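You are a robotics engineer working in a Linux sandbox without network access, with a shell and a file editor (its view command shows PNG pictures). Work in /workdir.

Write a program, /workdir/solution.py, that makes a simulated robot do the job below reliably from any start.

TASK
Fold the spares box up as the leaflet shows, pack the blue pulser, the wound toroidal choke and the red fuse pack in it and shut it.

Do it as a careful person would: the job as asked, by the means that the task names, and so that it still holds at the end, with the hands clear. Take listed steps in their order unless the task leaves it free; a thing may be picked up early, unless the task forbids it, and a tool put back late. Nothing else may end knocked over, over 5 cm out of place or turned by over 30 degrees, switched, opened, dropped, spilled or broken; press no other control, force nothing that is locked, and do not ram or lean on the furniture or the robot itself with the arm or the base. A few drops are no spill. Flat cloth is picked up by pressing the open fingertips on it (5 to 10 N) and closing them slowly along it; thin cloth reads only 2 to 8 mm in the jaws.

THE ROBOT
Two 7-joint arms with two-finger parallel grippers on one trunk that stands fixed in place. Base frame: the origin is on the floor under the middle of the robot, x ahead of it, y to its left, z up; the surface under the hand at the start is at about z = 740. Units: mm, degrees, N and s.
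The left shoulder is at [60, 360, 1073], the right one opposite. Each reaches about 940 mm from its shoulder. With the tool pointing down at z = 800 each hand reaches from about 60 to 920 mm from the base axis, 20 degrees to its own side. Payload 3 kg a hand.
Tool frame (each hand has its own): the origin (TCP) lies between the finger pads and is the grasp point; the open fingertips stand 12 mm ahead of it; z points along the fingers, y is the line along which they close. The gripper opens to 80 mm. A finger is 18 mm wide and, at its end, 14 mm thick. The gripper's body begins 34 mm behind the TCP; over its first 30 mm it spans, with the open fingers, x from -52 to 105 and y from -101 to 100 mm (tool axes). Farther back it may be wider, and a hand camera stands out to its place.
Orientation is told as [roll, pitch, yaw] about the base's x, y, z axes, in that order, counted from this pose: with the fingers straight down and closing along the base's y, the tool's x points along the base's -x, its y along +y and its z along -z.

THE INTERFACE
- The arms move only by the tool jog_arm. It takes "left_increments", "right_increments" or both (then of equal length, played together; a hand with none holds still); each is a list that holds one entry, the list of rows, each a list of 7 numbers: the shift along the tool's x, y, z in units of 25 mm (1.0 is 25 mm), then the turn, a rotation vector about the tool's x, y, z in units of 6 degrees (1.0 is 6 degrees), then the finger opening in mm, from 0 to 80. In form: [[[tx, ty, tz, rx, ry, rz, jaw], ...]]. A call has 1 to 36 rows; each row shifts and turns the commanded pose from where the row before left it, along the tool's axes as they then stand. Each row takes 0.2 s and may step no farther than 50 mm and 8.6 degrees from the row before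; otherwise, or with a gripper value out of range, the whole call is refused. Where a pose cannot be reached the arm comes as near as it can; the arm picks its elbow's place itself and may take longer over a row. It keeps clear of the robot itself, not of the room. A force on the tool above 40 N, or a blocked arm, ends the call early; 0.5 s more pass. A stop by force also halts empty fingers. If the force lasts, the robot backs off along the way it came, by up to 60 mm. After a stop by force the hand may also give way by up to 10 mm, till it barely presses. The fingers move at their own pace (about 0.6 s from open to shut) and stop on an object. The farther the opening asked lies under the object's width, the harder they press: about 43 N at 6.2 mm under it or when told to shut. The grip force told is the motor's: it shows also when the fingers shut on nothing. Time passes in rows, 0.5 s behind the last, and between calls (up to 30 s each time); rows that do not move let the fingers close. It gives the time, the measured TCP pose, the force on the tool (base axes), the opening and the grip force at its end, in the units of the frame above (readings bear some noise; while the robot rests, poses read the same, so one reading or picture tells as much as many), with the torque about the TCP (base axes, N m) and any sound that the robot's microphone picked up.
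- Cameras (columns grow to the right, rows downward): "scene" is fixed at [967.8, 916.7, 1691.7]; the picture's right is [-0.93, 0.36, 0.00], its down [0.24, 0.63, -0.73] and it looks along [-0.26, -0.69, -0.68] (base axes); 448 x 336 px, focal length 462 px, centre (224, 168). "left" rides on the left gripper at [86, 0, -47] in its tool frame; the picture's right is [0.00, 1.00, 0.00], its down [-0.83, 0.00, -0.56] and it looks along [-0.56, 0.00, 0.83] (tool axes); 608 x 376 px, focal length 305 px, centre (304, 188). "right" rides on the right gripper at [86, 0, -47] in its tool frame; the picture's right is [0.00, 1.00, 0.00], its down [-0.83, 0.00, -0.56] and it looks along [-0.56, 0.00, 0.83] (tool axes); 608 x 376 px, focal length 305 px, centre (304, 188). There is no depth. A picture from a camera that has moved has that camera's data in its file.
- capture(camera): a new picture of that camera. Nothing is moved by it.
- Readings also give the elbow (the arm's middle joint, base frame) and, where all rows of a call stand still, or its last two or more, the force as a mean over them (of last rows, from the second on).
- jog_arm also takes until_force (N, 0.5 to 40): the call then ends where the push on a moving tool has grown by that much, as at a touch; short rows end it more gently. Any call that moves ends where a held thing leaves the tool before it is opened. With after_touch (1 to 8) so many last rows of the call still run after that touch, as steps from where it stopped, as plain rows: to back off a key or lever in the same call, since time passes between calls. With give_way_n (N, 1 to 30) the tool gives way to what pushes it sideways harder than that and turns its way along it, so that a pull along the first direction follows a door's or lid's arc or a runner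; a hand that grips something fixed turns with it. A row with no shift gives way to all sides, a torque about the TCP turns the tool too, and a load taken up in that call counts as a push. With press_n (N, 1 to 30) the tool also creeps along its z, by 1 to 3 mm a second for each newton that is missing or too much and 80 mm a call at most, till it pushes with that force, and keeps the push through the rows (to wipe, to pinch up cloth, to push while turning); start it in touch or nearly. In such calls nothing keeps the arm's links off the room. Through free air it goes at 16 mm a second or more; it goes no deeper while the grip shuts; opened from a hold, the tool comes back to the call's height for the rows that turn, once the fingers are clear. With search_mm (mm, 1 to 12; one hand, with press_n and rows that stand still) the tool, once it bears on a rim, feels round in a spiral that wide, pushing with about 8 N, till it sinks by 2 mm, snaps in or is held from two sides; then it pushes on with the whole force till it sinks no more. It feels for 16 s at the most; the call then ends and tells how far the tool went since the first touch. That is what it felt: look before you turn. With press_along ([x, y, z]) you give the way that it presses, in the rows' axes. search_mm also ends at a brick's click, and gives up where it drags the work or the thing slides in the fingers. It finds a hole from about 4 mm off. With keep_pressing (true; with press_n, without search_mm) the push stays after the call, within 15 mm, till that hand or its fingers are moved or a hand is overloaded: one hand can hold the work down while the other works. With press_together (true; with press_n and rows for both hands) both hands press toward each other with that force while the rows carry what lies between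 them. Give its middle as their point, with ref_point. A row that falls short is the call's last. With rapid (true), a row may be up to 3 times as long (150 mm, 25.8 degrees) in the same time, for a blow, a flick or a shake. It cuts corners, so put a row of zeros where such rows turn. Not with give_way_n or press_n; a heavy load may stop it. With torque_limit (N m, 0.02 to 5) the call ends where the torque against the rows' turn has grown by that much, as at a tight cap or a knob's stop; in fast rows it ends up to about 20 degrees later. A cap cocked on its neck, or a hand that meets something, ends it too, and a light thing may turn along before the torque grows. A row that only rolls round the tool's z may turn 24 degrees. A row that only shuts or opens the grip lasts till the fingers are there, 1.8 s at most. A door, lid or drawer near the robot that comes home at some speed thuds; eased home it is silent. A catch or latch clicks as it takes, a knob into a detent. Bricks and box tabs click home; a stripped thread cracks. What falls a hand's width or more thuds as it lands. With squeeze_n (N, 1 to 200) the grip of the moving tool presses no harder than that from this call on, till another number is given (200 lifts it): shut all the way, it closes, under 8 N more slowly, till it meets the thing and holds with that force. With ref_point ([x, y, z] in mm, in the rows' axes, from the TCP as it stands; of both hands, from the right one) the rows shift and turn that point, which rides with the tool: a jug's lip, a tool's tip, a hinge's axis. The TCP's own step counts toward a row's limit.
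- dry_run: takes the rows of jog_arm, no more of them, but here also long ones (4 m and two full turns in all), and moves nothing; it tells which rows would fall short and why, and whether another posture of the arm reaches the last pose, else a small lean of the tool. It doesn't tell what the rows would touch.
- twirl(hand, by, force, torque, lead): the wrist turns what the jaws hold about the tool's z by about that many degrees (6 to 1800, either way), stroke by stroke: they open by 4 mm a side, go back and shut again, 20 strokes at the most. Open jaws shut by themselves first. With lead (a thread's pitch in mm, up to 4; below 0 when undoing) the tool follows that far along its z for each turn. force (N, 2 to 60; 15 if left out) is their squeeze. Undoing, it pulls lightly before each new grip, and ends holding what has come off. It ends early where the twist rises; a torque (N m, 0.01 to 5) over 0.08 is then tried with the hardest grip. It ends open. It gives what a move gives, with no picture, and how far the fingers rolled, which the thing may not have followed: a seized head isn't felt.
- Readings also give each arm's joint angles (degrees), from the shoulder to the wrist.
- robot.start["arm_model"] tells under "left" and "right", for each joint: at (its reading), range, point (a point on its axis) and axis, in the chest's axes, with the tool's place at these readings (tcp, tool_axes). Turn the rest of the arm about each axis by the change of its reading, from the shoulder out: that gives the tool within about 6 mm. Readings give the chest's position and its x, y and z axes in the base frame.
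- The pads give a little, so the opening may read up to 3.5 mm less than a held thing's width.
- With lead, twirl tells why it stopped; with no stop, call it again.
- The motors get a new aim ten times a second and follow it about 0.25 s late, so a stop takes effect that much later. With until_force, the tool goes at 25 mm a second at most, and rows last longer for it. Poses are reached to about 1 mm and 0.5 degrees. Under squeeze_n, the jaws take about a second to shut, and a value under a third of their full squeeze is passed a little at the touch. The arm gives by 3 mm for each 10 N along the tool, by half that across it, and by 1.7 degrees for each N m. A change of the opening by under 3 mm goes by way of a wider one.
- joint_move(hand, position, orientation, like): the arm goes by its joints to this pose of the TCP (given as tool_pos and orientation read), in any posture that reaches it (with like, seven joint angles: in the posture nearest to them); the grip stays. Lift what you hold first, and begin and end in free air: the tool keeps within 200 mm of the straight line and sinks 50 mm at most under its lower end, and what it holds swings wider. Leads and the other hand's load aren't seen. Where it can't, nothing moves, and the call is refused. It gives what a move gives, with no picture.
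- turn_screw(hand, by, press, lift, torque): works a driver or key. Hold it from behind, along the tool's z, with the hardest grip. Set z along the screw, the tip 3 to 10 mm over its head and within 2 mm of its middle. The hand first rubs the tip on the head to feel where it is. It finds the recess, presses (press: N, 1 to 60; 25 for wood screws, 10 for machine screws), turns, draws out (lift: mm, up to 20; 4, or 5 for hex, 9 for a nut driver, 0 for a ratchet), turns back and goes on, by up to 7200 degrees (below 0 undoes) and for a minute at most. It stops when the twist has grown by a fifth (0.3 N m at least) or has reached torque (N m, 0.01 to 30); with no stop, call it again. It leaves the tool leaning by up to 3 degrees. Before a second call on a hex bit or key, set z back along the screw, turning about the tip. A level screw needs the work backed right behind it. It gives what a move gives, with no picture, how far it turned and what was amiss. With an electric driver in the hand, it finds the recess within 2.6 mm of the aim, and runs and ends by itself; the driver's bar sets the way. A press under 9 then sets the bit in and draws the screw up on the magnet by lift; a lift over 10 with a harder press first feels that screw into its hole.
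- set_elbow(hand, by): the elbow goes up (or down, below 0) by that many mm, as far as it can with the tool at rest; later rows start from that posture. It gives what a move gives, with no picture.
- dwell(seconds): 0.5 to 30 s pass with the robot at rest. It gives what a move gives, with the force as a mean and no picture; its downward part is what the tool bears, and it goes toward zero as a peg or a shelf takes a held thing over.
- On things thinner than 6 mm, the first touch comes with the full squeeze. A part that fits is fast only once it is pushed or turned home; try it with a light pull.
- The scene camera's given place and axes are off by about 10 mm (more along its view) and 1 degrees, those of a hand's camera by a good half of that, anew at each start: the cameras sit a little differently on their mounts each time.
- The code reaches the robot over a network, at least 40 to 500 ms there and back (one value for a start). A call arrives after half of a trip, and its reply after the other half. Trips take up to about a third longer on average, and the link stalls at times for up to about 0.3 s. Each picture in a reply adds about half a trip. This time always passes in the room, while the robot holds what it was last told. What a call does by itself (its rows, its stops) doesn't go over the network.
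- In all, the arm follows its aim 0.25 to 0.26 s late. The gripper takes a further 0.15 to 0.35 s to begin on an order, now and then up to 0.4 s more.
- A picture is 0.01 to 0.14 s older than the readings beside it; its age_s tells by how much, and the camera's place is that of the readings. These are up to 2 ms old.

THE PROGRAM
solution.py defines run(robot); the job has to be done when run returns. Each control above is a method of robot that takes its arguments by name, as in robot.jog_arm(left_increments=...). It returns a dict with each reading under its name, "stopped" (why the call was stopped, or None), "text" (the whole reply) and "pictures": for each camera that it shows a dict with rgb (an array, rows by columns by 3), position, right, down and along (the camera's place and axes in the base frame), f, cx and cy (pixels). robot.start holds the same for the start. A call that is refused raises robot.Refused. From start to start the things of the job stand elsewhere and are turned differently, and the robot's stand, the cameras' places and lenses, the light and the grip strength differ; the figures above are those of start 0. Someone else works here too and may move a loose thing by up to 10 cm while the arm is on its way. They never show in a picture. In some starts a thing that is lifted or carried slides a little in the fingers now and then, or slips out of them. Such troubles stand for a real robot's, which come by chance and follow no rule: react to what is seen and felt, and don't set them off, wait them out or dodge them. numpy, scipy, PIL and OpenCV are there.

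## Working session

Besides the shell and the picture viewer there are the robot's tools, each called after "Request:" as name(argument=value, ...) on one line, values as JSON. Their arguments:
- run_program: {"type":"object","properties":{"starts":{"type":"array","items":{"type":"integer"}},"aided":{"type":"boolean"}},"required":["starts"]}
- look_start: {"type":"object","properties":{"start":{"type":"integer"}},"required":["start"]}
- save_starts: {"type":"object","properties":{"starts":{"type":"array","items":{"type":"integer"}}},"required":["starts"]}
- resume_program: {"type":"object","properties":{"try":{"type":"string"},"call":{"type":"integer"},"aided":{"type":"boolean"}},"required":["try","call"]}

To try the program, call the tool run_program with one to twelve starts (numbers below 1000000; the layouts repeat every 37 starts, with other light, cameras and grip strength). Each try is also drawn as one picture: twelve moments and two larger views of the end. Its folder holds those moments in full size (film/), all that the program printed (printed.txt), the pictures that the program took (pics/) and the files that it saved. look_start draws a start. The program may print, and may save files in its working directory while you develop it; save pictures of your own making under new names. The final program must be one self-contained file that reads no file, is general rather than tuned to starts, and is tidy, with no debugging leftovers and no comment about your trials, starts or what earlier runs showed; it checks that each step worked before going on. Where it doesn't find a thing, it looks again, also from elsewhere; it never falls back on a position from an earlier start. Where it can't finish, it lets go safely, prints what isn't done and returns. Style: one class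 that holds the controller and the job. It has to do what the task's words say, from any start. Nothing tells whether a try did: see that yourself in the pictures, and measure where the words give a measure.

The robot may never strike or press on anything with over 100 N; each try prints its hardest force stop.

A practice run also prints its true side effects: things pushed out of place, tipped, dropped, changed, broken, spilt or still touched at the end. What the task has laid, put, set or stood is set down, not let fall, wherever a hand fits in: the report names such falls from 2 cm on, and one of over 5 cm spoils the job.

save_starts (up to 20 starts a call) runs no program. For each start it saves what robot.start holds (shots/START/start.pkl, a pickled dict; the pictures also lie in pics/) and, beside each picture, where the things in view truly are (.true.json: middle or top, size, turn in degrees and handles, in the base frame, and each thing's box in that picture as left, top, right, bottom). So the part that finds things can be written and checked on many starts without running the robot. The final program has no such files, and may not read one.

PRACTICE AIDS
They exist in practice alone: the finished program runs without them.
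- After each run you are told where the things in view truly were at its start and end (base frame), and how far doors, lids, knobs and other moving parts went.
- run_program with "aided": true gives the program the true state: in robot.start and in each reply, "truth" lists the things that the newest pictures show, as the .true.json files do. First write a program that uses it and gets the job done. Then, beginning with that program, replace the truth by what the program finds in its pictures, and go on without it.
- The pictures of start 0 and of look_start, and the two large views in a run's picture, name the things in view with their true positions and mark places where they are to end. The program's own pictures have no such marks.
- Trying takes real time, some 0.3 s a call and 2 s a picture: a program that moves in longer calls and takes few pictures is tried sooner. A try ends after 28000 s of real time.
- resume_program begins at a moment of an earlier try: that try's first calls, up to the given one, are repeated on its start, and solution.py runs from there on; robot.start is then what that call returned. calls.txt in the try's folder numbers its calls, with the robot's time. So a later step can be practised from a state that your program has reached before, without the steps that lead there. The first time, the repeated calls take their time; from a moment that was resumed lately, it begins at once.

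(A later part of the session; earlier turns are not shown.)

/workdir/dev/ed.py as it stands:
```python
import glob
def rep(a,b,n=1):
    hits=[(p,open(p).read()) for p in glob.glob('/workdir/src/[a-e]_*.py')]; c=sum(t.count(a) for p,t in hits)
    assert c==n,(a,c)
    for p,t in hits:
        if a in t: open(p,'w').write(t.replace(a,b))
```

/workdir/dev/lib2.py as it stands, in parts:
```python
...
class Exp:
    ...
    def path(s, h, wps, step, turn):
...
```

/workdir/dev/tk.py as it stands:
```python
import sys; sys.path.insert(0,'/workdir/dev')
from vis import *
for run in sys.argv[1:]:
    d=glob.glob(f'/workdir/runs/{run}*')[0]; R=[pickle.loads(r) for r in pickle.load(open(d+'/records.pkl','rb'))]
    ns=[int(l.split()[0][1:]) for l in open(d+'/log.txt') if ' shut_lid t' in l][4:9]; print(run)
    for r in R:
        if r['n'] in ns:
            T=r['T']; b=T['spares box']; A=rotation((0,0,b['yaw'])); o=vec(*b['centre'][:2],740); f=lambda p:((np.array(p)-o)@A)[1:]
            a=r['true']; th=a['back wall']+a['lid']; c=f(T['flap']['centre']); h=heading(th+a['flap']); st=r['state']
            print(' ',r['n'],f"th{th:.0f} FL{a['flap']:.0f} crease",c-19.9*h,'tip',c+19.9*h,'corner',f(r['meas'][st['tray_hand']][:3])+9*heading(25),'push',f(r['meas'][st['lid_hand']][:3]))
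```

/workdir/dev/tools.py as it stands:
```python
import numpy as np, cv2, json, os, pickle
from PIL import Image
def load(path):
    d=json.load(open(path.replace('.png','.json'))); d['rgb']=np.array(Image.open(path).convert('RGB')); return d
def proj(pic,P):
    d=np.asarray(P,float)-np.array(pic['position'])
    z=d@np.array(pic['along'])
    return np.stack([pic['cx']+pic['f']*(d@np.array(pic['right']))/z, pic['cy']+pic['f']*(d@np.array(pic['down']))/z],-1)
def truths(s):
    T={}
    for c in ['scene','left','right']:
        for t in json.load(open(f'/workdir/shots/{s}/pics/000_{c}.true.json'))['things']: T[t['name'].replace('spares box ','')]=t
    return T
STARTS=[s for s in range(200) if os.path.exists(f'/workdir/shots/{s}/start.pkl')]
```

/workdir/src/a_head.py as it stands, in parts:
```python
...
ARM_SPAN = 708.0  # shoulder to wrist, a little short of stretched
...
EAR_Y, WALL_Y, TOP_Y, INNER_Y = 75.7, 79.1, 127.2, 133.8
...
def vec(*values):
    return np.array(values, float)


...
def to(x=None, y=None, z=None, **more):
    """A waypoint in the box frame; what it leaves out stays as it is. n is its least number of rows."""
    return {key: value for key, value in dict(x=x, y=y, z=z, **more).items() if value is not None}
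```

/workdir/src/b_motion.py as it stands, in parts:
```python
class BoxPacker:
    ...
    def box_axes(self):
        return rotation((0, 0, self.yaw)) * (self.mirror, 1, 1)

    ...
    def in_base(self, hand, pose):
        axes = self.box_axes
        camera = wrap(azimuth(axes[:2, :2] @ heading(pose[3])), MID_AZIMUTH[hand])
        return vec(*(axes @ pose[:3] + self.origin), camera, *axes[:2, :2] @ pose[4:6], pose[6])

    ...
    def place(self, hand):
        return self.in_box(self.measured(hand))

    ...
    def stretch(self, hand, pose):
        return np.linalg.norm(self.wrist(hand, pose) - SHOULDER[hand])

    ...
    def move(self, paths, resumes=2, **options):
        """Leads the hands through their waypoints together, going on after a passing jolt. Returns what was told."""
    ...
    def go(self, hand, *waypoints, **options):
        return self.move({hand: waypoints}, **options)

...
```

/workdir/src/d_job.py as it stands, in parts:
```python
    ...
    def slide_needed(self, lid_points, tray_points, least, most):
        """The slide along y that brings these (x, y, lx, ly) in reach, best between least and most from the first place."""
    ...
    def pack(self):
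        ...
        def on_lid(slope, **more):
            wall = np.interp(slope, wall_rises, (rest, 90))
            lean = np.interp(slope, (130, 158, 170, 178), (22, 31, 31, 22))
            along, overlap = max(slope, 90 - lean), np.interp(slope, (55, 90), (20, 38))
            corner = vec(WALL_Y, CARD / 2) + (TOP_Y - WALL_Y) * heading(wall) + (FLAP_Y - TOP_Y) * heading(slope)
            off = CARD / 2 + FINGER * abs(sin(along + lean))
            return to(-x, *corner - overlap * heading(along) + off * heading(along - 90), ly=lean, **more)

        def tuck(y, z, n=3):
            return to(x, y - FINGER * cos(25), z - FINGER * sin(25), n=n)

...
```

Request:
resume_program(try="081_start17", call=250, aided=true)

```text
start 17: the program ran to its end; ended at 583 s after 18 calls; force stops 1, the hardest at 40 N; side effects: none; picture: runs/087_start17/film.png
truly, at the start (base frame, mm): spares box middle [503.0, 60.0, 741.0], turned -24.0 degrees; blue pulser middle [933.0, 292.0, 750.0], turned -18.0 degrees; spares box inside top [503.0, 62.0, 743.0], turned -24.0 degrees; wound toroidal choke middle [752.0, 45.0, 750.0], turned -107.0 degrees; red fuse pack middle [605.0, -214.0, 750.0], turned 125.0 degrees; spares box right front ear middle [556.0, -79.0, 741.0], turned to -0.0 degrees (shut 90.0, open 0.0); spares box inner wall middle [438.0, -83.0, 741.0], turned to -0.0 degrees (shut 90.0, open 0.0); spares box wall top middle [449.0, -59.0, 741.0], turned to -0.0 degrees (shut 90.0, open 0.0); spares box front wall middle [460.0, -34.0, 741.0], turned to -0.0 degrees (shut 90.0, open 0.0); spares box right side middle [599.0, 17.0, 741.0], turned to 0.0 degrees (shut 90.0, open 0.0); spares box lid middle [585.0, 244.0, 741.0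], turned to -0.0 degrees (shut 90.0, open 0.0); spares box lid flap middle [623.0, 329.0, 741.0], turned to 0.0 degrees (shut 90.0, open 0.0); spares box right lid wing middle [673.0, 208.0, 741.0], turned to 0.0 degrees (shut 90.0, open 0.0); spares box left lid wing middle [499.0, 286.0, 741.0], turned to 0.0 degrees (shut 90.0, open 0.0); spares box left front ear middle [363.0, 8.0, 741.0], turned to -0.0 degrees (shut 90.0, open 0.0); spares box back wall middle [545.0, 155.0, 741.0], turned to -0.0 degrees (shut 90.0, open 0.0)
truly, at the end (base frame, mm): spares box middle [487.0, 0.0, 741.0], turned -26.0 degrees; blue pulser middle [491.0, -42.0, 753.0], turned -115.0 degrees; spares box inside top [488.0, 2.0, 743.0], turned -26.0 degrees; wound toroidal choke middle [528.0, 24.0, 753.0], turned -115.0 degrees; red fuse pack middle [459.0, 27.0, 753.0], turned -25.0 degrees; spares box lid flap middle [516.0, 61.0, 937.0], turned to 37.1 degrees (shut 90.0, open 0.0); spares box left lid wing middle [454.0, 102.0, 851.0], turned to 98.5 degrees (shut 90.0, open 0.0); spares box wall top middle [454.0, -68.0, 790.0], turned to 83.0 degrees (shut 90.0, open 0.0); spares box lid middle [529.0, 87.0, 851.0], turned to 50.8 degrees (shut 90.0, open 0.0); spares box right lid wing middle [588.0, 38.0, 851.0], turned to 98.3 degrees (shut 90.0, open 0.0); spares box inner wall middle [456.0, -65.0, 767.0], turned to 96.1 degrees (shut 90.0, open 0.0); spares box left front ear middle [407.0, -45.0, 766.0], turned to 89.6 degrees (shut 90.0, open 0.0); spares box front wall middle [453.0, -71.0, 766.0], turned to 89.4 degrees (shut 90.0, open 0.0); spares box left side middle [413.0, 36.0, 766.0], turned to 89.0 degrees (shut 90.0, open 0.0); spares box right side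 middle [561.0, -35.0, 766.0], turned to 89.9 degrees (shut 90.0, open 0.0); spares box left back ear middle [471.0, 94.0, 766.0], turned to 86.2 degrees (shut 90.0, open 0.0)
truly, parts that move: spares box right front ear turns from 90 (shut) to 0 (open) degrees: -0 at the start, -0 to 89.6 on the way, 89.6 at the end; spares box inner wall turns from 90 (shut) to 0 (open) degrees: -0 at the start, -0 to 96.1 on the way, 96.1 at the end; spares box wall top turns from 90 (shut) to 0 (open) degrees: -0 at the start, -0 to 83.1 on the way, 83 at the end; spares box front wall turns from 90 (shut) to 0 (open) degrees: -0 at the start, -0 to 89.4 on the way, 89.4 at the end; spares box right side turns from 90 (shut) to 0 (open) degrees: 0 at the start, 0 to 90 on the way, 89.9 at the end; spares box lid turns from 90 (shut) to 0 (open) degrees: -0 at the start, -0 to 88.7 on the way, 50.8 at the end; spares box lid flap turns from 90 (shut) to 0 (open) degrees: 0 at the start, 0 to 104.1 on the way, 37.1 at the end; spares box right lid wing turns from 90 (shut) to 0 (open) degrees: 0 at the start, 0 to 98.4 on the way, 98.3 at the end
```

```bash
cd /workdir && dev/G 087 0 999 300 | grep -v '^ '
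```

```text
#251 station t548 A[-22.5 258.4 198.7] F[0 0 0] w40 B[25.4 -107.1 202.1] F[0 0 0] w50 | box=[0 -1]-0t0 LS=89 RS=90 LF=90 RF=90 LB=86 RB=85 FW=89 WT=83 IW=96 BW=90 LID=27 LW=98 RW=98 FL=54
#252 joint_move right [-96. 17. 122. 158. 5. 12. -43.]
#253 shut_lid t558 A[-25. 258.6 84.6] F[0 -1 1] w40 B[25.6 -89.5 27.8] F[0 0 0] w50 | box=[0 0]-0t0
#254 shut_lid t562 A[-27.4 25.3 133.2] F[1 1 -1] w40 | LB=89 LID=51
#255 shut_lid t564 B[25.7 -142.8 74.3] F[0 -1 0] w30 | BW=79
#256 shut_lid t566 A[-26.9 -22.5 92.6] F[0 0 1] w40 | box=[-1 -2]1t0 LID=68
#257 shut_lid t568 B[26.5 -81.8 63.8] F[2 -4 -6] w30 | box=[0 -1]1t0 LID=66 FL=81
#258 shut_lid t570 B[26.2 -68.3 62.1] F[3 -5 -10] w29 | LID=63 FL=104
#259 shut_lid t571 A[-26.3 -22.2 91.6] F[-1 -2 0] w40 | box=[1 2]1t0 LID=73 // stopped in row 6 (left hand): th
#260 shut_lid t573 A[-25.2 -24.9 84.3] F[1 0 1] w40 B[26.4 -67.3 63.8] F[0 -1 0] w30 | box=[1 14]1t0 LID=79 FL=75
#261 shut_lid t575 A[-25. -27.3 77.1] F[-1 1 0] w40 B[26.8 -75.5 61.] F[0 0 0] w30 | LID=81 FL=58
#262 shut_lid t576 B[24.7 -139.3 61.1] F[0 -1 0] w30 | 
#263 shut_lid t580 A[-25.2 -29.1 58.2] F[-1 1 8] w40 | LID=89 FL=13
#264 shut_lid t581 A[-24.8 -29.7 78.] F[0 -1 0] w40 | LID=80 FL=36
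#265 rise t583 A[-25. -28.8 202.1] F[0 -1 -1] w40 B[26.7 -139. 197.4] F[0 -1 0] w30 | LID=51
#268 fit // q0.79 err[0.5 -0. 0.3] BW47/79
#268 part pack True [-0.3 1.7 -2.2] least0.86
Traceback (most recent call last):
RuntimeError: shutting the lid
```

```bash
cd /workdir && sed -i "s/\[4:9\]; print(run)/[int(sys.argv[1]):][:4]; print(run)/; s/for run in sys.argv\[1:\]/for run in sys.argv[2:]/" dev/tk.py && python3 dev/tk.py 4 081_start11 081_start13 081_start25 081_start32 072_start15 072_start27; python3 dev/tk.py 3 087
```

```text
081_start11
  286 th157 FL57 crease [-58.3 106.2] tip [-91.2  83.8] corner [-133.1   75.8] push [-12.6  89.4]
  287 th155 FL81 crease [-56.  111.5] tip [-78.2  78.5] corner [-72.5  65.4] push [-11.   93.1]
  288 th155 FL110 crease [-55.4 112.8] tip [-59.2  73.2] corner [-56.7  65.1] push [-10.8  93.9]
  289 th163 FL123 crease [-62.3  92.1] tip [-51.4  53.9] corner [-57.  67.] push [-15.9  80.6]
081_start13
  238 th157 FL57 crease [-57.1 106.2] tip [-90.   83.8] corner [-133.8   75.8] push [-13.2  89.9]
  239 th157 FL75 crease [-54.3 111.8] tip [-78.6  80.2] corner [-73.1  65.5] push [-9.9 93.1]
  240 th154 FL96 crease [-52.2 115.6] tip [-66.2  78.4] corner [-60.8  63.9] push [-9.6 96.1]
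  241 th157 FL99 crease [-54.7 110.3] tip [-64.1  71.7] corner [-61.9  63.8] push [-10.6  92.7]
081_start25
  266 th162 FL63 crease [-61.3  95.2] tip [-89.3  66.8] corner [-129.3   75.8] push [-8.3 79.8]
  267 th162 FL98 crease [-61.7  96.6] tip [-68.6  57.4] corner [-68.   68.7] push [-8.  80.3]
  268 th162 FL125 crease [-60.6  96.1] tip [-49.2  57.9] corner [-53.8  68.5] push [-8.  80.3]
  269 th166 FL128 crease [-61.1  84.1] tip [-44.8  47.9] corner [-54.6  66.6] push [-7.7 73.6]
081_start32
  254 th157 FL58 crease [-57.4 107.4] tip [-90.1  84.6] corner [-129.6   75.2] push [-9.2 88.9]
  255 th156 FL64 crease [-56.7 109.9] tip [-87.   84.1] corner [-80.4  69.6] push [-8.2 90.5]
  261 th63 FL55 crease [194.6 156.5] tip [175.7 191.5] corner [-84.2  29.9] push [151.6 161.7]
  262 th63 FL55 crease [193.6 156.5] tip [174.8 191.5] corner [-84.2  30.1] push [ 86.5 172.1]
072_start15
  198 th158 FL58 crease [-57.4 104.6] tip [-89.7  81.4] corner [-131.1   75.7] push [-11.2  87.9]
  199 th157 FL84 crease [-55.3 111.4] tip [-74.7  76.6] corner [-70.5  64. ] push [-9.1 91.8]
  200 th155 FL97 crease [-54.4 113.9] tip [-66.7  76.1] corner [-62.4  63.6] push [-8.2 93.8]
  201 th168 FL108 crease [-65.3  80.8] tip [-61.   41.2] corner [-65.7  63.6] push [-15.7  73.1]
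072_start27
  193 th158 FL49 crease [-59.  105.1] tip [-94.4  86.9] corner [-132.6   73.9] push [-14.1  88.8]
  194 th155 FL78 crease [-55.6 111.9] tip [-79.6  80.1] corner [-72.7  62.1] push [-11.7  93.2]
  195 th154 FL97 crease [-54.2 112.9] tip [-66.8  75.1] corner [-61.2  61. ] push [-10.4  94.3]
  196 th168 FL112 crease [-65.   80.6] tip [-58.   41.4] corner [-63.3  62.5] push [-15.1  73.2]
087
  256 th146 FL54 crease [-56.9 100.9] tip [-94.3  87.1] corner [-133.2   78.1] push [-20.6  92.6]
  257 th145 FL81 crease [-52.  108.4] tip [-79.5  79.6] corner [-72.9  67.6] push [-17.6  96.4]
  258 th142 FL104 crease [-50.4 114.1] tip [-66.8  77.9] corner [-59.4  65.9] push [-17.7  99. ]
  259 th152 FL104 crease [-55.2  98.3] tip [-64.7  59.7] corner [-63.4  62.4] push [-23.4  91.6]
```

```bash
cd /workdir && cat > /tmp/e.py <<'E'
import sys,re; sys.path.insert(0,'/workdir/dev')
from ed import rep
rep("dict(tuck(-135, 76), jaw=30))","dict(tuck(-135, 91), jaw=30))")
rep('''        self.go(tucker, tuck(-100, 76), tuck(-85, 71), tuck(-72, 68))
''','''        self.go(tucker, tuck(-100, 91), tuck(-87, 89), tuck(-77, 80), tuck(-67, 75))
''')
rep('''            self.go(tucker, tuck(reach, 68))
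            self.go(pusher, on_lid(165, n=5), to(n=2))
''','''            self.go(tucker, tuck(reach, 73))
            self.move({pusher: [on_lid(165, n=5), to(n=2)], tucker: [tuck(reach, 68, 5)]})
''')
rep('''        """The slide along y that brings these (x, y, lx, ly) in reach, best between least and most from the first place."""
        slid = self.box_axes[:, 1] @ (self.origin - self.first_origin)

        def excess(slide):
            return max(self.stretch(hand, self.in_base(hand, vec(x, y + slide, 0, 0, lx, ly, 0))) - ARM_SPAN
                       for hand, points in ((self.lid_hand, lid_points), (self.tray_hand, tray_points))
                       for x, y, lx, ly in points)

        wanted = np.clip(slid, least, most) - slid
        return min(wanted + np.arange(-240, 240, 5.), key=lambda slide: (max(0, excess(slide)), abs(slide - wanted)))
''','''        """The slide along y that brings these (x, y, lx, ly) in easy reach, best by no more than most from the first place."""
        slid = self.box_axes[:, 1] @ (self.origin - self.first_origin)

        def drawbacks(slide):
            stretches = [self.stretch(hand, self.in_base(hand, vec(x, y + slide, 0, 0, lx, ly, 0)))
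                         for hand, points in ((self.lid_hand, lid_points), (self.tray_hand, tray_points))
                         for x, y, lx, ly in points]
            return max(ARM_SPAN, *stretches), max(most, slid + slide), -min(ARM_CRAMPED, *stretches), abs(slide)

        return min(np.arange(-260, 240, 5.), key=drawbacks)
''')
rep("def slide_needed(self, lid_points, tray_points, least, most):","def slide_needed(self, lid_points, tray_points, most):")
rep("(0, -EAR_Y, 0, 0)], -80, -70)","(0, -EAR_Y, 0, 0)], -70)")
rep("[(25, -145, 0, -25)], -10, 20)","[(25, -145, 0, -25), (26, 60, 0, 0)], 15)")
rep("(0, -195, 0, -15)], -200, 200)","(0, -195, 0, -15)], 0)")
rep("ARM_SPAN = 708.0  # shoulder to wrist, a little short of stretched","ARM_CRAMPED, ARM_SPAN = 350.0, 708.0  # shoulder to wrist: where the elbow swings out, and nearly stretched")
rep('''            if max(self.stretch(hand, pose) for pose in poses) < ARM_SPAN + 5:
                options.append(((z - low) / 4 + len(poses) / 8 + abs(out) / 30, hand, poses))
''','''            strain = max(0, *(self.stretch(hand, pose) - ARM_SPAN - 5 for pose in poses))
            options.append(((z - low) / 4 + len(poses) / 8 + abs(out) / 30 + 20 * strain, hand, poses))
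''')
E
python3 /tmp/e.py; dev/mk "s.carrier=None; s.step('shutting the lid', s.is_shut, s.shut_lid, dict(zip(BACK, (89, 92, 87))), tries=1)" Logged 081_start17 250; sed -i "s/    print(n,int(s.yaw),' '.join(f\"{st}/    print(n,int(s.yaw),int(s.box_axes[:,1]@(s.origin-s.first_origin)),' '.join(f\"{st}/" dev/paper.py; cat > dev/PP <<'E'
cd /workdir; dev/P "$(cat dev/ALL)" | sed 's/ RW:c-1//; s/ packr:c-1//; s/ shut:h-[5-8]//; s/ pack.:L-\([0-9]\|1[0-4]\)\b//g; s/ .R[12]\?0\/1\?[0-9]+[0-9]\( \|$\)/ /g; s/ .R[12]\?0\/1\?[0-9]+[0-9]\( \|$\)/ /g'
E
chmod +x dev/PP; dev/PP
```

```text
0 -38 -114 | bL20/23+3* 
1 -91 -124 LFE:a-13 FWra:a-2 F:R-2 | wR30/18+2 
2 -43 -24 | bL20/22+2* 
3 -59 -50 fetcw:L-2 packb:c-3 | bL40/39+3* wR10/19+1* bR0/32+1 
4 -90 -95 packr:L-16 | rR10/27+6
5 -66 0 | 
6 -58 -5 | bL30/29+3* 
8 -43 -4 | bL40/40+3* 
9 -36 -79 | bL30/29+3* 
10 -86 -24 | wR0/1+19z130 
11 -19 -140 | bL20/22+6 
12 -55 -45 | bL10/28+3* 
13 -77 -20 packb:L-24 | bR20/30+4 
14 -71 -4 | 
15 -110 -75 F:a-7 | 
16 -69 -29 | bR30/29+3 
17 -24 -25 | bL40/46+6 
18 -48 -155 | 
19 -102 -295 LFE:a-22 F:R-6 fetcw:L-11 packb:h-9 packb:c-3 | bR30/20+102* wR10/7+126* bL0/69+1 wL10/41+2 rL0/63+2
20 -112 5 F:a-4 LW:L-6 packw:L-19 | bR0/2+2* 
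21 -72 -29 | 
22 -65 10 | rL0/47+2
23 -70 -40 start:L-6 | wR20/25+6 
24 -62 -145 | 
25 -80 -109 | rL0/65+1
26 -80 -39 | bR0/3+10 
27 84 149 | 
28 -75 -75 | rR10/32+5
29 -15 -175 LSfo:a-1 BWfo:L-26 packr:c-4 shut:L-24 | bL20/23+4* rR0/41+3
30 -77 -30 | bL20/22+2* 
31 -66 10 | 
32 -16 -75 LSfo:a-4 | wL0/9+2* 
33 -67 14 | 
34 -32 -70 | 
35 68 -54 | 
36 -45 -85 | bL40/39+3* 
44 -102 -20 F:a-7 | bR30/20+2* 
```

Request:
resume_program(try="081_start17", call=250, aided=true)

```text
start 17: the program ran to its end; ended at 583 s after 17 calls; force stops 0; side effects: none; picture: runs/088_start17/film.png
truly, at the start (base frame, mm): spares box middle [503.0, 60.0, 741.0], turned -24.0 degrees; blue pulser middle [933.0, 292.0, 750.0], turned -18.0 degrees; spares box inside top [503.0, 62.0, 743.0], turned -24.0 degrees; wound toroidal choke middle [752.0, 45.0, 750.0], turned -107.0 degrees; red fuse pack middle [605.0, -214.0, 750.0], turned 125.0 degrees; spares box right front ear middle [556.0, -79.0, 741.0], turned to -0.0 degrees (shut 90.0, open 0.0); spares box inner wall middle [438.0, -83.0, 741.0], turned to -0.0 degrees (shut 90.0, open 0.0); spares box wall top middle [449.0, -59.0, 741.0], turned to -0.0 degrees (shut 90.0, open 0.0); spares box front wall middle [460.0, -34.0, 741.0], turned to -0.0 degrees (shut 90.0, open 0.0); spares box right side middle [599.0, 17.0, 741.0], turned to 0.0 degrees (shut 90.0, open 0.0); spares box lid middle [585.0, 244.0, 741.0], turned to -0.0 degrees (shut 90.0, open 0.0); spares box lid flap middle [623.0, 329.0, 741.0], turned to 0.0 degrees (shut 90.0, open 0.0); spares box right lid wing middle [673.0, 208.0, 741.0], turned to 0.0 degrees (shut 90.0, open 0.0); spares box left lid wing middle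 [499.0, 286.0, 741.0], turned to 0.0 degrees (shut 90.0, open 0.0); spares box left front ear middle [363.0, 8.0, 741.0], turned to -0.0 degrees (shut 90.0, open 0.0); spares box back wall middle [545.0, 155.0, 741.0], turned to -0.0 degrees (shut 90.0, open 0.0)
truly, at the end (base frame, mm): spares box middle [480.0, -10.0, 741.0], turned -26.0 degrees; spares box wall top middle [447.0, -78.0, 790.0], turned to 83.0 degrees (shut 90.0, open 0.0); spares box lid middle [483.0, -4.0, 787.0], turned to 94.4 degrees (shut 90.0, open 0.0); spares box inner wall middle [448.0, -75.0, 767.0], turned to 96.1 degrees (shut 90.0, open 0.0); spares box left lid wing middle [415.0, 27.0, 769.0], turned to 98.1 degrees (shut 90.0, open 0.0); spares box lid flap middle [450.0, -71.0, 765.0], turned to 85.3 degrees (shut 90.0, open 0.0); spares box front wall middle [445.0, -81.0, 766.0], turned to 89.4 degrees (shut 90.0, open 0.0); spares box left side middle [407.0, 26.0, 766.0], turned to 89.6 degrees (shut 90.0, open 0.0); spares box right side middle [553.0, -46.0, 766.0], turned to 89.9 degrees (shut 90.0, open 0.0); spares box back wall middle [516.0, 62.0, 766.0], turned to 87.5 degrees (shut 90.0, open 0.0)
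truly, parts that move: spares box right front ear turns from 90 (shut) to 0 (open) degrees: -0 at the start, -0 to 89.6 on the way, 89.6 at the end; spares box inner wall turns from 90 (shut) to 0 (open) degrees: -0 at the start, -0 to 96.1 on the way, 96.1 at the end; spares box wall top turns from 90 (shut) to 0 (open) degrees: -0 at the start, -0 to 83.1 on the way, 83 at the end; spares box front wall turns from 90 (shut) to 0 (open) degrees: -0 at the start, -0 to 89.4 on the way, 89.4 at the end; spares box right side turns from 90 (shut) to 0 (open) degrees: 0 at the start, 0 to 90 on the way, 89.9 at the end; spares box lid turns from 90 (shut) to 0 (open) degrees: -0 at the start, -0 to 94.4 on the way, 94.4 at the end; spares box lid flap turns from 90 (shut) to 0 (open) degrees: 0 at the start, 0 to 108.6 on the way, 85.3 at the end; spares box right lid wing turns from 90 (shut) to 0 (open) degrees: 0 at the start, 0 to 98.4 on the way, 98 at the end
```

```bash
cd /workdir && dev/G 088 256 999 200 | grep -v '^ '
```

```text
#256 shut_lid t566 A[-27. -21.8 92.] F[0 1 0] w40 | box=[-1 -2]1t0 LID=68
#257 shut_lid t569 B[25.8 -74.3 72.9] F[0 -1 0] w30 | box=[0 -1]-0t0 LID=73 FL=95
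#258 shut_lid t570 B[26.5 -66.2 70.9] F[1 -2 -1] w30 | box=[0 2]1t0 FL=103
#259 shut_lid t572 A[-27.3 -25.7 82.] F[0 3 3] w40 B[25.3 -66.9 64.3] F[-1 -4 -2] w30 | LID=79 FL=109
#260 shut_lid t574 A[-27.2 -29.4 71.5] F[0 0 1] w40 B[26.7 -74.6 62.4] F[0 0 0] w30 | LID=85 FL=92
#261 shut_lid t575 B[26.5 -137.6 63.9] F[-2 0 -1] w30 | 
#262 shut_lid t579 A[-27.7 -30.9 51.] F[0 0 1] w40 | LID=94 FL=85
#263 shut_lid t580 A[-28.5 -31.7 73.5] F[0 1 0] w40 | 
#264 rise t582 A[-27.1 -32.5 197.7] F[1 0 -1] w40 B[26.8 -135.8 200.4] F[0 1 1] w30 |
#267 fit q0.82 err[-0.1 -0. -0.3] 
```

```bash
cd /workdir && cat > /tmp/e.py <<'E'
import sys,re; sys.path.insert(0,'/workdir/dev')
from ed import rep
rep("[(25, -145, 0, -25), (26, 60, 0, 0)], 15)","[(25, -145, 0, -25)], 15)")
rep('''            return max(ARM_SPAN, *stretches), max(most, slid + slide), -min(ARM_CRAMPED, *stretches), abs(slide)
''','''            astray = max(most, slid + slide) - min(0, slide) / 2
            return max(ARM_SPAN, *stretches), astray, -min(ARM_CRAMPED, *stretches), abs(slide)
''')
rep("on_lid(181, n=4)","on_lid(180, n=4)")
E
python3 /tmp/e.py; dev/PP | grep -E '^(18|19|29|24|11|27|35) '; OMP_NUM_THREADS=1 python3 dev/pp.py | sed 's/\[.*\]//' | awk '{printf "%s; ", $0}'; dev/mk 's.run()' Logged
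```

```text
11 -19 -140 | bL20/22+6 
18 -48 -155 | 
19 -102 -170 LFE:a-22 F:R-6 | bR30/20+6 rL0/63+1
24 -62 -145 | 
27 84 149 | 
29 -15 -175 LSfo:a-1 BWfo:L-26 packr:c-4 shut:L-24 | bL20/23+4* rR0/41+3
35 68 -55 | 
0 -38 l  slid 3 -115 ; 1 -91 l  slid 3 -125 ; 2 -43 l  slid 3 -25 ; 3 -59 l  slid 3 -50 RW:w8; 4 -90 l  slid 3 -95 RSfo:b7; 5 -66 l  slid 3 0 ; 6 -58 l  slid 3 -5 ; 8 -43 l  slid 3 -5 ; 9 -36 l  slid 3 -80 RSfo:w8; 10 -86 l  slid 3 -25 ; 11 -19 l  slid 3 -140 card:w3; 12 -55 l  slid 3 -45 ; 13 -77 l  slid 3 -20 ; 14 -71 l  slid 3 -5 ; 15 -110 r  slid 3 -75 ; 16 -69 l  slid 3 -30 ; 17 -24 l  slid 3 -25 ; 18 -48 l  slid 3 -155 ; 19 -102 l  slid -17 -170 ; 20 -112 r  slid 3 5 card:b2 card:w5 LBE:w9 LW:w-8; 21 -72 l  slid 3 -30 RSfo:w7; 22 -65 l  slid 3 10 ; 23 -70 l  slid 3 -40 ; 24 -62 l  slid 3 -145 ; 25 -80 l  slid 3 -110 RW:w7; 26 -80 l  slid 3 -40 ; 27 84 l  slid 147 149 ; 28 -75 l  slid 3 -75 ; 29 -15 l  slid 3 -175 card:r0; 30 -77 l  slid 3 -30 ; 31 -66 l  slid 3 10 ; 32 -16 l  slid 3 -75 RSfo:b8; 33 -67 l  slid 3 15 ; 34 -32 l  slid 3 -70 RSfo:b4; 35 68 l  slid 3 -55 RSfo:r5; 36 -45 l  slid 3 -85 ; 44 -102 r  slid 3 -20 ; 
```

```bash
cd /workdir && ls && ls dev src && wc -l src/*.py && cat src/a_head.py src/b_motion.py
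```

```text
dev
pics
runs
shots
solution.py
src
start0
dev:
ALL
G
L
P
PP
Q
S
X
aid.py
clr.py
e1.py
e10.py
e11.py
e12.py
e13.py
e14.py
e15.py
e2.py
e3.py
e4.py
e5.py
e6.py
e7.py
e8.py
e9.py
ed.py
gap.py
gap2.py
kin.py
lay.py
lay2.py
lib.py
lib2.py
mk
need.py
paper.py
pp.py
sheet.py
st.py
tk.py
tools.py
top.py
v1.py
v2.py
v3.py
vis.py

src:
a_head.py
b_motion.py
c_vision.py
d_job.py
e_run.py
  190 src/a_head.py
  230 src/b_motion.py
  282 src/c_vision.py
  483 src/d_job.py
    3 src/e_run.py
 1188 total
"""Folds the spares box up, packs the three parts into it and shuts it.

The job is planned in the box frame: its origin lies on the table under the middle of the box's
floor, y points to the lid and z up. The "lid hand" works from the +y and -x sides and the "tray
hand" from the -y and +x sides; x is mirrored where that keeps the arms from crossing.

A hand's pose is [x, y, z, az, lx, ly, jaw]: the point between the fingertips, the azimuth of its
camera, the lean of its wrist toward x and y, and the opening. Units are mm, degrees and N.
"""
import contextlib
import itertools
import re

import cv2
import numpy as np
from scipy.optimize import differential_evolution
from scipy.spatial.transform import Rotation

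HANDS = ('left', 'right')
CAMERAS = (*HANDS, 'scene')
BACKDROP, INNER_FACE, OUTER_FACE = range(3)
FINGER_ROW = 284  # the fingers fill a hand's picture from here down
GOOD_FIT, POOR_FIT = .66, .55  # shares of the box's edges that the pictures bear out
CAMERA_SPREAD = (5, 5, 5, .7, .7, .7, 2.5)
POSE = ('x', 'y', 'z', 'az', 'lx', 'ly', 'jaw')
TABLE = 740.0
SHOULDER = {'left': np.array([60., 360, 1073]), 'right': np.array([60., -360, 1073])}
MID_AZIMUTH = {'left': 97., 'right': 263.}  # the middle of each wrist's range
ARM_CRAMPED, ARM_SPAN = 350.0, 708.0  # shoulder to wrist: where the elbow swings out, and nearly stretched
HIGH_Z = 260.0  # fingertips at this height keep the gripper above the leaflet
PARKING = {'left': ((430, 340, 1040), (440, 430, 1040)), 'right': ((410, -170, 1040), (530, -260, 1250))}
FINGER = 9.0  # half a finger's width
FINGER_END = 14.0  # a fingertip's thickness
SKIM = 0.9  # height at which a fingertip meets the edge of flat card

# The blank's creases, and the widths of the panels beyond them.
SIDE_X, SIDE_WIDTH = 81.5, 48.3
WING_X, WING_WIDTH = 77.0, 39.5
FLAP_Y, FLAP_WIDTH = 275.2, 39.8
EAR_Y, WALL_Y, TOP_Y, INNER_Y = 75.7, 79.1, 127.2, 133.8
CARD = 3.0

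# Each panel's parent, outward azimuth and outline from its crease on. Only the half at +x is given.
HALF_BLANK = {
    'floor': (None, 90, [(SIDE_X, -WALL_Y), (SIDE_X, WALL_Y)]),
    'front wall': ('floor', -90, [(83, -WALL_Y), (83, -TOP_Y)]),
    'wall top': ('front wall', -90, [(78.5, -TOP_Y), (78.5, -INNER_Y)]),
    'inner wall': ('wall top', -90, [(78.5, -INNER_Y), (75.5, -180)]),
    'back wall': ('floor', 90, [(SIDE_X, WALL_Y), (SIDE_X, TOP_Y)]),
    'lid': ('back wall', 90, [(WING_X, TOP_Y), (WING_X, FLAP_Y)]),
    'flap': ('lid', 90, [(72, FLAP_Y), (61, 315)]),
    '{} side': ('floor', 0, [(SIDE_X, -EAR_Y), (129.8, -EAR_Y), (129.8, EAR_Y), (SIDE_X, EAR_Y)]),
    '{} front ear': ('{} side', -90, [(84.7, -EAR_Y), (84.7, -135), (118, -135), (127.8, -116), (127.8, -EAR_Y)]),
    '{} back ear': ('{} side', 90, [(84.7, EAR_Y), (84.7, 131), (118, 131), (127.8, 112), (127.8, EAR_Y)]),
    '{} wing': ('lid', 0, [(WING_X, 132), (92, 137), (105, 152), (116.5, 174), (116.5, 254), (WING_X, 270)]),
}

FRONT, BACK = ('front wall', 'wall top', 'inner wall'), ('back wall', 'lid', 'flap')

# The angles at which a panel may come to rest.
RANGES = {'floor': (0, 0), 'side': (0, 115), 'front ear': (-45, 115), 'back ear': (-45, 115),
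          'front wall': (0, 93), 'wall top': (0, 95), 'inner wall': (0, 125),
          'back wall': (0, 92), 'lid': (-5, 120), 'wing': (0, 125), 'flap': (0, 110)}

# Size of each part, and its place in the box with the camera's azimuth there.
PARTS = {'blue pulser': (46, 55, 21), 'wound toroidal choke': (42, 42, 20), 'red fuse pack': (52, 30, 20)}
BLACK_RIM = {'blue pulser': 18, 'wound toroidal choke': 22, 'red fuse pack': 0}  # how far black reaches beyond the colour
PLACES = {'blue pulser': (20, -28, -90), 'wound toroidal choke': (26, 40, -90), 'red fuse pack': (-39, 12, 180)}

# The leaflet's printed face, from the middle of its foot; it leans back toward +y.
LEAFLET = np.array([(-210, 0, 0), (210, 0, 0), (210, 134, 265), (-210, 134, 265)], float)

# The gripper's body, its camera and the wrist: spans in the tool's x and y and in height over the fingertips.
HAND_BOXES = [((-27, 27), (-100, 100), (46, 115)), ((-52, 105), (-25, 25), (52, 100)), ((-52, 52), (-52, 52), (115, 280))]


def vec(*values):
    return np.array(values, float)


def unit(v):
    return v / np.linalg.norm(v)


def cos(degrees):
    return np.cos(np.radians(degrees))


def sin(degrees):
    return np.sin(np.radians(degrees))


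def heading(degrees):
    return vec(cos(degrees), sin(degrees))


def azimuth(v):
    return np.degrees(np.arctan2(v[1], v[0]))


def wrap(angle, middle=0.0):
    return (angle - middle + 180) % 360 - 180 + middle


def ramp(value, nought, one):
    return np.clip((value - nought) / (one - nought), 0, 1)


def sample(image, pixels):
    return cv2.remap(image.astype(np.float32, copy=False), pixels.astype(np.float32), None, cv2.INTER_LINEAR,
                     borderMode=cv2.BORDER_REPLICATE)


def rotation(rotvec):
    return cv2.Rodrigues(np.radians(np.asarray(rotvec, float)))[0]


def along_outline(corners, spacing):
    """Points along a closed outline, and the outline's direction at each."""
    points, directions = [], []
    for start, end in zip(corners, np.roll(corners, -1, 0)):
        count = int(np.linalg.norm(end - start) / spacing) + 1
        points += [start + (end - start) * (i + .5) / count for i in range(count)]
        directions += [unit(end - start)] * count
    return np.array(points), np.array(directions)


def rectangle(centre, yaw, size, z):
    corners = np.array([(-1, -1, 0), (1, -1, 0), (1, 1, 0), (-1, 1, 0)]) * size / 2
    return corners @ rotation((0, 0, yaw)).T + (*centre[:2], z)


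def whole_blank():
    """Each panel's parent, a point on its crease, the crease's direction and the outline in the card's middle plane."""
    panels = {}
    for name, (parent, az, half) in HALF_BLANK.items():
        for word, side in (('left', -1), ('right', 1)):
            corners = half if '{}' in name else half + [(-x, y) for x, y in half[::-1]]
            outline = np.array([(side * x, y, CARD / 2) for x, y in corners])
            panels[name.format(word)] = parent and parent.format(word), outline[0], vec(sin(az), -side * cos(az), 0), outline
    return panels


def edge_samples(outline):
    """Pairs of close points along the edges of both faces."""
    points, directions = along_outline(outline, 7)
    pairs = np.stack([points, points + directions], 1)
    return np.concatenate([pairs + (0, 0, side * CARD / 2) for side in (-1, 1)])


PANELS = whole_blank()
ANGLE_LIMITS = np.array([RANGES[re.sub('left |right ', '', name)] for name in PANELS], float)
EDGE_SAMPLES = {name: edge_samples(panel[3]) for name, panel in PANELS.items()}


def lowest(cost, bounds, guess, effort):
    guess = np.clip(guess, bounds[:, 0] + 1e-6, bounds[:, 1] - 1e-6)
    return differential_evolution(cost, bounds, x0=guess, popsize=7, maxiter=effort, tol=0, polish=False, seed=0).x


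def prepared(camera, picture):
    """A picture, cut off above the fingers, with the colour maps that the fits use."""
    rgb = picture['rgb'][:FINGER_ROW if camera in HANDS else None]
    red, green, blue = np.moveaxis(np.log(cv2.GaussianBlur(rgb.astype(np.float32), (0, 0), .9) + 6), 2, 0)
    warmth, tint = red - blue, green - (red + blue) / 2
    greyish = (abs(warmth) < .3) & (abs(tint) < .1)
    if greyish.any():
        warmth, tint = warmth - np.percentile(warmth[greyish], 25), tint - np.median(tint[greyish])
    brown = ramp(warmth, .25, .42) * ramp(tint, -.08, -.02) * ramp(tint, .28, .2)
    step = 9 if camera in HANDS else 5
    grid = np.mgrid[4:rgb.shape[1]:step, 4:rgb.shape[0]:step].reshape(2, -1).T
    return dict(picture, camera=camera, position=vec(*picture['position']),
                axes=np.column_stack([picture[key] for key in ('right', 'down', 'along')]),
                light=green, warmth=warmth, grid=grid, brown=cv2.blur(brown, (5, 5))[grid[:, 1], grid[:, 0]],
                colours=dict(zip(PARTS, (warmth < -.4, tint > .12 + abs(warmth - .1) / 4, (tint < -.2) & (warmth > .35)))))


def silhouette(part, size):
    """Points whose hull is a part's shape, from the middle of its underside."""
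    if part != 'wound toroidal choke' or size != PARTS[part]:
        return np.concatenate([rectangle((0, 0), 0, size, z) for z in (0, size[2])])
    ring = [(*radius * heading(az), z) for radius, z in ((19.5, 12), (17.5, 17), (13, 20)) for az in range(0, 360, 30)]
    return np.concatenate([rectangle((0, 0), 0, size, 0), rectangle((0, 0), 0, size, 4), ring])


def to(x=None, y=None, z=None, **more):
    """A waypoint in the box frame; what it leaves out stays as it is. n is its least number of rows."""
    return {key: value for key, value in dict(x=x, y=y, z=z, **more).items() if value is not None}


class BoxPacker:
    def __init__(self, robot):
        self.robot = robot
        self.reading = robot.start
        self.aim = {hand: self.measured(hand) for hand in HANDS}
        self.origin, self.yaw, self.mirror = vec(0, 0, TABLE), 0.0, 1
        self.lid_hand, self.tray_hand = HANDS
        self.first_origin = self.origin
        self.angle = dict.fromkeys(PANELS, 0.0)
        self.free_z = 130.0
        self.parts, self.leaflet, self.carrier = {}, None, None
        self.camera_fix = {camera: np.zeros(7) for camera in CAMERAS}  # shift, turn, per cent of focal length

    # ------------------------------------------------------------------ frames

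    @property
    def box_axes(self):
        return rotation((0, 0, self.yaw)) * (self.mirror, 1, 1)

    @staticmethod
    def tool_axes(pose):
        return rotation((-pose[5], pose[4], 0)) @ rotation((0, 0, pose[3])) * (1, -1, -1)

    def other(self, hand):
        return HANDS[1 - HANDS.index(hand)]

    def measured(self, hand):
        axes = Rotation.from_euler('xyz', self.reading[hand + '_orientation'], degrees=True).as_matrix()
        axes = axes * (-1, 1, -1)
        up = -axes[:, 2]
        lean = heading(azimuth(up)) * np.degrees(np.arctan2(np.hypot(*up[:2]), up[2]))
        camera = azimuth(rotation((lean[1], -lean[0], 0)) @ axes[:, 0])
        return vec(*(self.reading[hand + '_tool_pos'] - 12 * up), wrap(camera, MID_AZIMUTH[hand]), *lean,
                   np.clip(self.reading[hand + '_width'], 0, 80))

    def in_box(self, pose):
        axes = self.box_axes.T
        return vec(*axes @ (pose[:3] - self.origin), azimuth(axes[:2, :2] @ heading(pose[3])),
                   *axes[:2, :2] @ pose[4:6], pose[6])

    def in_base(self, hand, pose):
        axes = self.box_axes
        camera = wrap(azimuth(axes[:2, :2] @ heading(pose[3])), MID_AZIMUTH[hand])
        return vec(*(axes @ pose[:3] + self.origin), camera, *axes[:2, :2] @ pose[4:6], pose[6])

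    def resolve(self, hand, waypoint, before=None):
        """The pose in the base frame that a waypoint stands for."""
        local = self.in_box(self.aim[hand] if before is None else before)
        return self.in_base(hand, vec(*(waypoint.get(key, value) for key, value in zip(POSE, local))))

    def waypoint(self, pose):
        return dict(zip(POSE, self.in_box(pose)))

    def place(self, hand):
        return self.in_box(self.measured(hand))

    def force(self, hand):
        return self.box_axes.T @ self.reading[hand + '_force']

    def wrist(self, hand, pose):
        axes = self.tool_axes(pose)
        top = pose[:3] - 222 * axes[:, 2]
        return top + 88 * unit(axes[:, :2] @ axes[:, :2].T @ (SHOULDER[hand] - top))

    def stretch(self, hand, pose):
        return np.linalg.norm(self.wrist(hand, pose) - SHOULDER[hand])

    def within_reach(self, hand, waypoint):
        """The waypoint, drawn toward the shoulder as far as it has to be."""
        pose = self.resolve(hand, waypoint)
        while self.stretch(hand, pose) > ARM_SPAN:
            pose[:2] += 4 * unit((SHOULDER[hand] - pose[:3])[:2])
        return dict(waypoint, **to(*self.in_box(pose)[:2]))

    def share_work(self):
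        """The lid goes to the hand on the side that it points to."""
        leftward = heading(azimuth(self.origin) + 83)
        self.lid_hand, self.tray_hand = HANDS if heading(self.yaw + 90) @ leftward > 0 else HANDS[::-1]
        self.mirror = -1 if (heading(self.yaw) @ leftward > 0) == (self.lid_hand == 'left') else 1

    # ------------------------------------------------------------------ motion

    def interpolate(self, hand, waypoints, before=None):
        pose, poses = self.aim[hand] if before is None else before, []
        for waypoint in waypoints:
            goal = self.resolve(hand, waypoint, pose)
            step = goal - pose
            rows = np.ceil(max(np.linalg.norm(step[:3]) / 40, np.linalg.norm(step[3:6]) / 7.5, waypoint.get('n', 1)))
            poses += [vec(*(pose + step * i / rows)[:6], goal[6]) for i in range(1, int(rows) + 1)]
            pose = goal
        return poses

    def increments(self, pose, poses):
        rows = []
        for goal in poses:
            old, new = self.tool_axes(pose), self.tool_axes(goal)
            shift = goal[:3] - pose[:3] - 12 * (new[:, 2] - old[:, 2])
            turn = Rotation.from_matrix(old.T @ new).as_rotvec(degrees=True)
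            rows.append(vec(*old.T @ shift / 25, *turn / 6, goal[6]).tolist())
            pose = goal
        return [rows]

    def jog(self, tracks, **options):
        rows = {hand + '_increments': self.increments(self.aim[hand], poses) for hand, poses in tracks.items()}
        self.reading = self.robot.jog_arm(**rows, **options)
        self.aim.update({hand: poses[-1].copy() for hand, poses in tracks.items()})
        text = self.reading['text']
        if self.reading['stopped'] or 'out of reach' in text:
            for hand in HANDS:
                self.aim[hand][:6] = self.measured(hand)[:6]
        return text

    def move(self, paths, resumes=2, **options):
        """Leads the hands through their waypoints together, going on after a passing jolt. Returns what was told."""
        tracks = {hand: self.interpolate(hand, waypoints) for hand, waypoints in paths.items()}
        told = ''
        while any(tracks.values()):
            rows = max(map(len, tracks.values()))
            tracks = {hand: poses + poses[-1:] * (rows - len(poses)) for hand, poses in tracks.items()}
            before = {hand: self.aim[hand].copy() for hand in HANDS}
            text = self.jog({hand: poses[:36] for hand, poses in tracks.items()}, **options)
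            told += text
            stop = self.reading['stopped'] or ''
            short = [hand for hand, poses in tracks.items() if np.linalg.norm((poses[:36][-1] - self.aim[hand])[:3]) > 6]
            if not stop and not short:
                tracks = {hand: poses[36:] for hand, poses in tracks.items()}
                continue
            if resumes and not stop and re.search('joint [13] at its end', text):
                self.reading = self.robot.set_elbow(hand=short[0], by=-50)
            elif not resumes or not stop or re.search(r'blocked \((?!hand on something outside)', stop):
                raise InterruptedError('a hand was stopped' if stop else 'a hand could not reach its place')
            resumes, options = resumes - 1, {}
            row = re.search(r'row (\d+)', stop)
            done = max(0, (int(row.group(1)) if row else min(rows, 36)) - 2)
            for hand in HANDS:
                rest = ([before[hand]] + tracks[hand])[done:] if hand in tracks else [before[hand]]
                tracks[hand] = [self.aim[hand] + (rest[0] - self.aim[hand]) * i / 4 for i in (1, 2, 3)] + rest
        return told

    def go(self, hand, *waypoints, **options):
        return self.move({hand: waypoints}, **options)

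    def travel(self, hand, *waypoints):
        """Moves a hand through free air. Near the shoulder the elbow swings out, so it is raised again every few rows."""
        poses = self.interpolate(hand, waypoints)
        while poses:
            rows = 4 if min(self.stretch(hand, pose) for pose in poses[:12]) < 480 else 12
            self.go(hand, *map(self.waypoint, poses[:rows]), resumes=0)
            poses = poses[rows:]
            self.raise_elbow(hand, -130, 25)

    def raise_elbow(self, hand, least, most):
        """Raises an elbow that has swung outward by less or more than that."""
        outward = unit(np.cross((0, 0, SHOULDER[hand][1]), self.wrist(hand, self.aim[hand]) - SHOULDER[hand]))
        if not least < (self.reading[hand + '_elbow'] - SHOULDER[hand]) @ outward < most:
            self.reading = self.robot.set_elbow(hand=hand, by=100)

    def untwist(self, hand):
        """Turns back an upper arm that has rolled over, since its joints would soon come to their ends."""
        swing, lift, roll, *forearm = map(float, self.reading[hand + '_joint angles'])
        half_turn = 180 if roll > 0 else -180
        if lift < 0 and abs(roll) > 50 and abs(swing + half_turn) < 150:
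            with contextlib.suppress(self.robot.Refused):
                self.reading = self.robot.joint_move(
                    hand=hand, position=self.reading[hand + '_tool_pos'], orientation=self.reading[hand + '_orientation'],
                    like=[swing + half_turn, -lift, roll - half_turn, *forearm])
        self.raise_elbow(hand, -50, 110)

    def upward(self, hand):
        return to(z=max(self.free_z, self.aim[hand][2] - TABLE), n=3)

    def rise(self):
        try:
            self.move({hand: [self.upward(hand)] for hand in HANDS})
        except InterruptedError:
            back = {hand: self.aim[hand] + vec(*25 * unit(SHOULDER[hand] - self.aim[hand][:3]), 0, 0, 0, 0) for hand in HANDS}
            self.move({hand: [to(*self.in_box(back[hand])[:3], n=3), self.upward(hand)] for hand in HANDS})

    def station(self, places):
        """Brings both hands above new places. Where one has to turn, they first make room for each other."""
        places = {hand: dict(place, z=self.free_z) for hand, place in places.items()}
        goals = {hand: self.resolve(hand, places[hand]) for hand in HANDS}
        paths = {hand: [self.upward(hand)] for hand in HANDS}
        steps = [goals[hand] - self.aim[hand] for hand in HANDS]
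        if any(abs(step[3]) > 20 or step[2] < -50 for step in steps):
            rows = int(max(max(abs(step[3]) / 7, np.linalg.norm(step[:3]) / 35) for step in steps)) + 1
            for poses, n in ((self.aim, 4), (goals, rows)):
                local = {hand: self.in_box(poses[hand]) for hand in HANDS}
                apart = unit(vec(-1, 1))
                lack = max(0, 250 - (local[self.lid_hand] - local[self.tray_hand])[:2] @ apart)
                for hand, share in ((self.lid_hand, .5), (self.tray_hand, -.5)):
                    x, y = local[hand][:2] + apart * lack * share
                    via = to(x, y, self.upward(hand)['z'], az=local[hand][3], lx=0, ly=0, n=n)
                    paths[hand].append(self.within_reach(hand, via))
        self.move({hand: paths[hand] + [dict(places[hand], n=4)] for hand in HANDS})
        for hand in HANDS:
            self.untwist(hand)
            self.aim[hand][:6] += .4 * (self.measured(hand) - self.aim[hand])[:6]
        return places

    def hold_and_reach(self, worker, start, hold, height=CARD, press=20):
        """The worker goes down to its start while the other hand pins the card to the table."""
        holder = self.other(worker)
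        self.station({worker: start, holder: hold})
        rows = int(self.free_z / 35) + 1
        touch = height + FINGER * sin(np.hypot(hold['lx'], hold['ly']))
        self.move({worker: [dict(start, z=start['z'] + 9, n=rows), to(z=start['z'] + 3, n=3), to(z=start['z'], n=4)],
                   holder: [dict(hold, z=touch + 8, n=rows), to(z=touch + 1, n=3), to(z=touch - press / 2.3, n=4)]})
        if self.force(holder)[2] < .8 * press:
            self.bear_on(holder, lambda depth: to(z=touch - depth), vec(0, 0, 1), press / 2.3 + 2.5, press - 1)

    def skim_table(self, hand, dip):
        """Brings the fingertips' lowest corner, dip under their middle, to just above the table top."""
        for _ in range(4):
            z = self.place(hand)[2] - dip
            if z < 1.4 and self.force(hand)[2] < 3:
                return
            self.aim[hand][2] += z - SKIM if z >= 1.4 else -.7
            self.go(hand, to(z=SKIM + dip, n=max(1, int(z * 1.5))))

    def bear_on(self, hand, waypoint_at, away, depth, push):
        """Pushes deeper until the card pushes back along `away`; returns the depth that it took."""
        lack = 0
        for _ in range(3):
            depth += min(2.5, lack / 1.5)
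            self.go(hand, dict(waypoint_at(depth), n=4), to(n=2), resumes=4)
            lack = push - self.force(hand) @ away
            if lack < 2.5:
                break
        return depth
```

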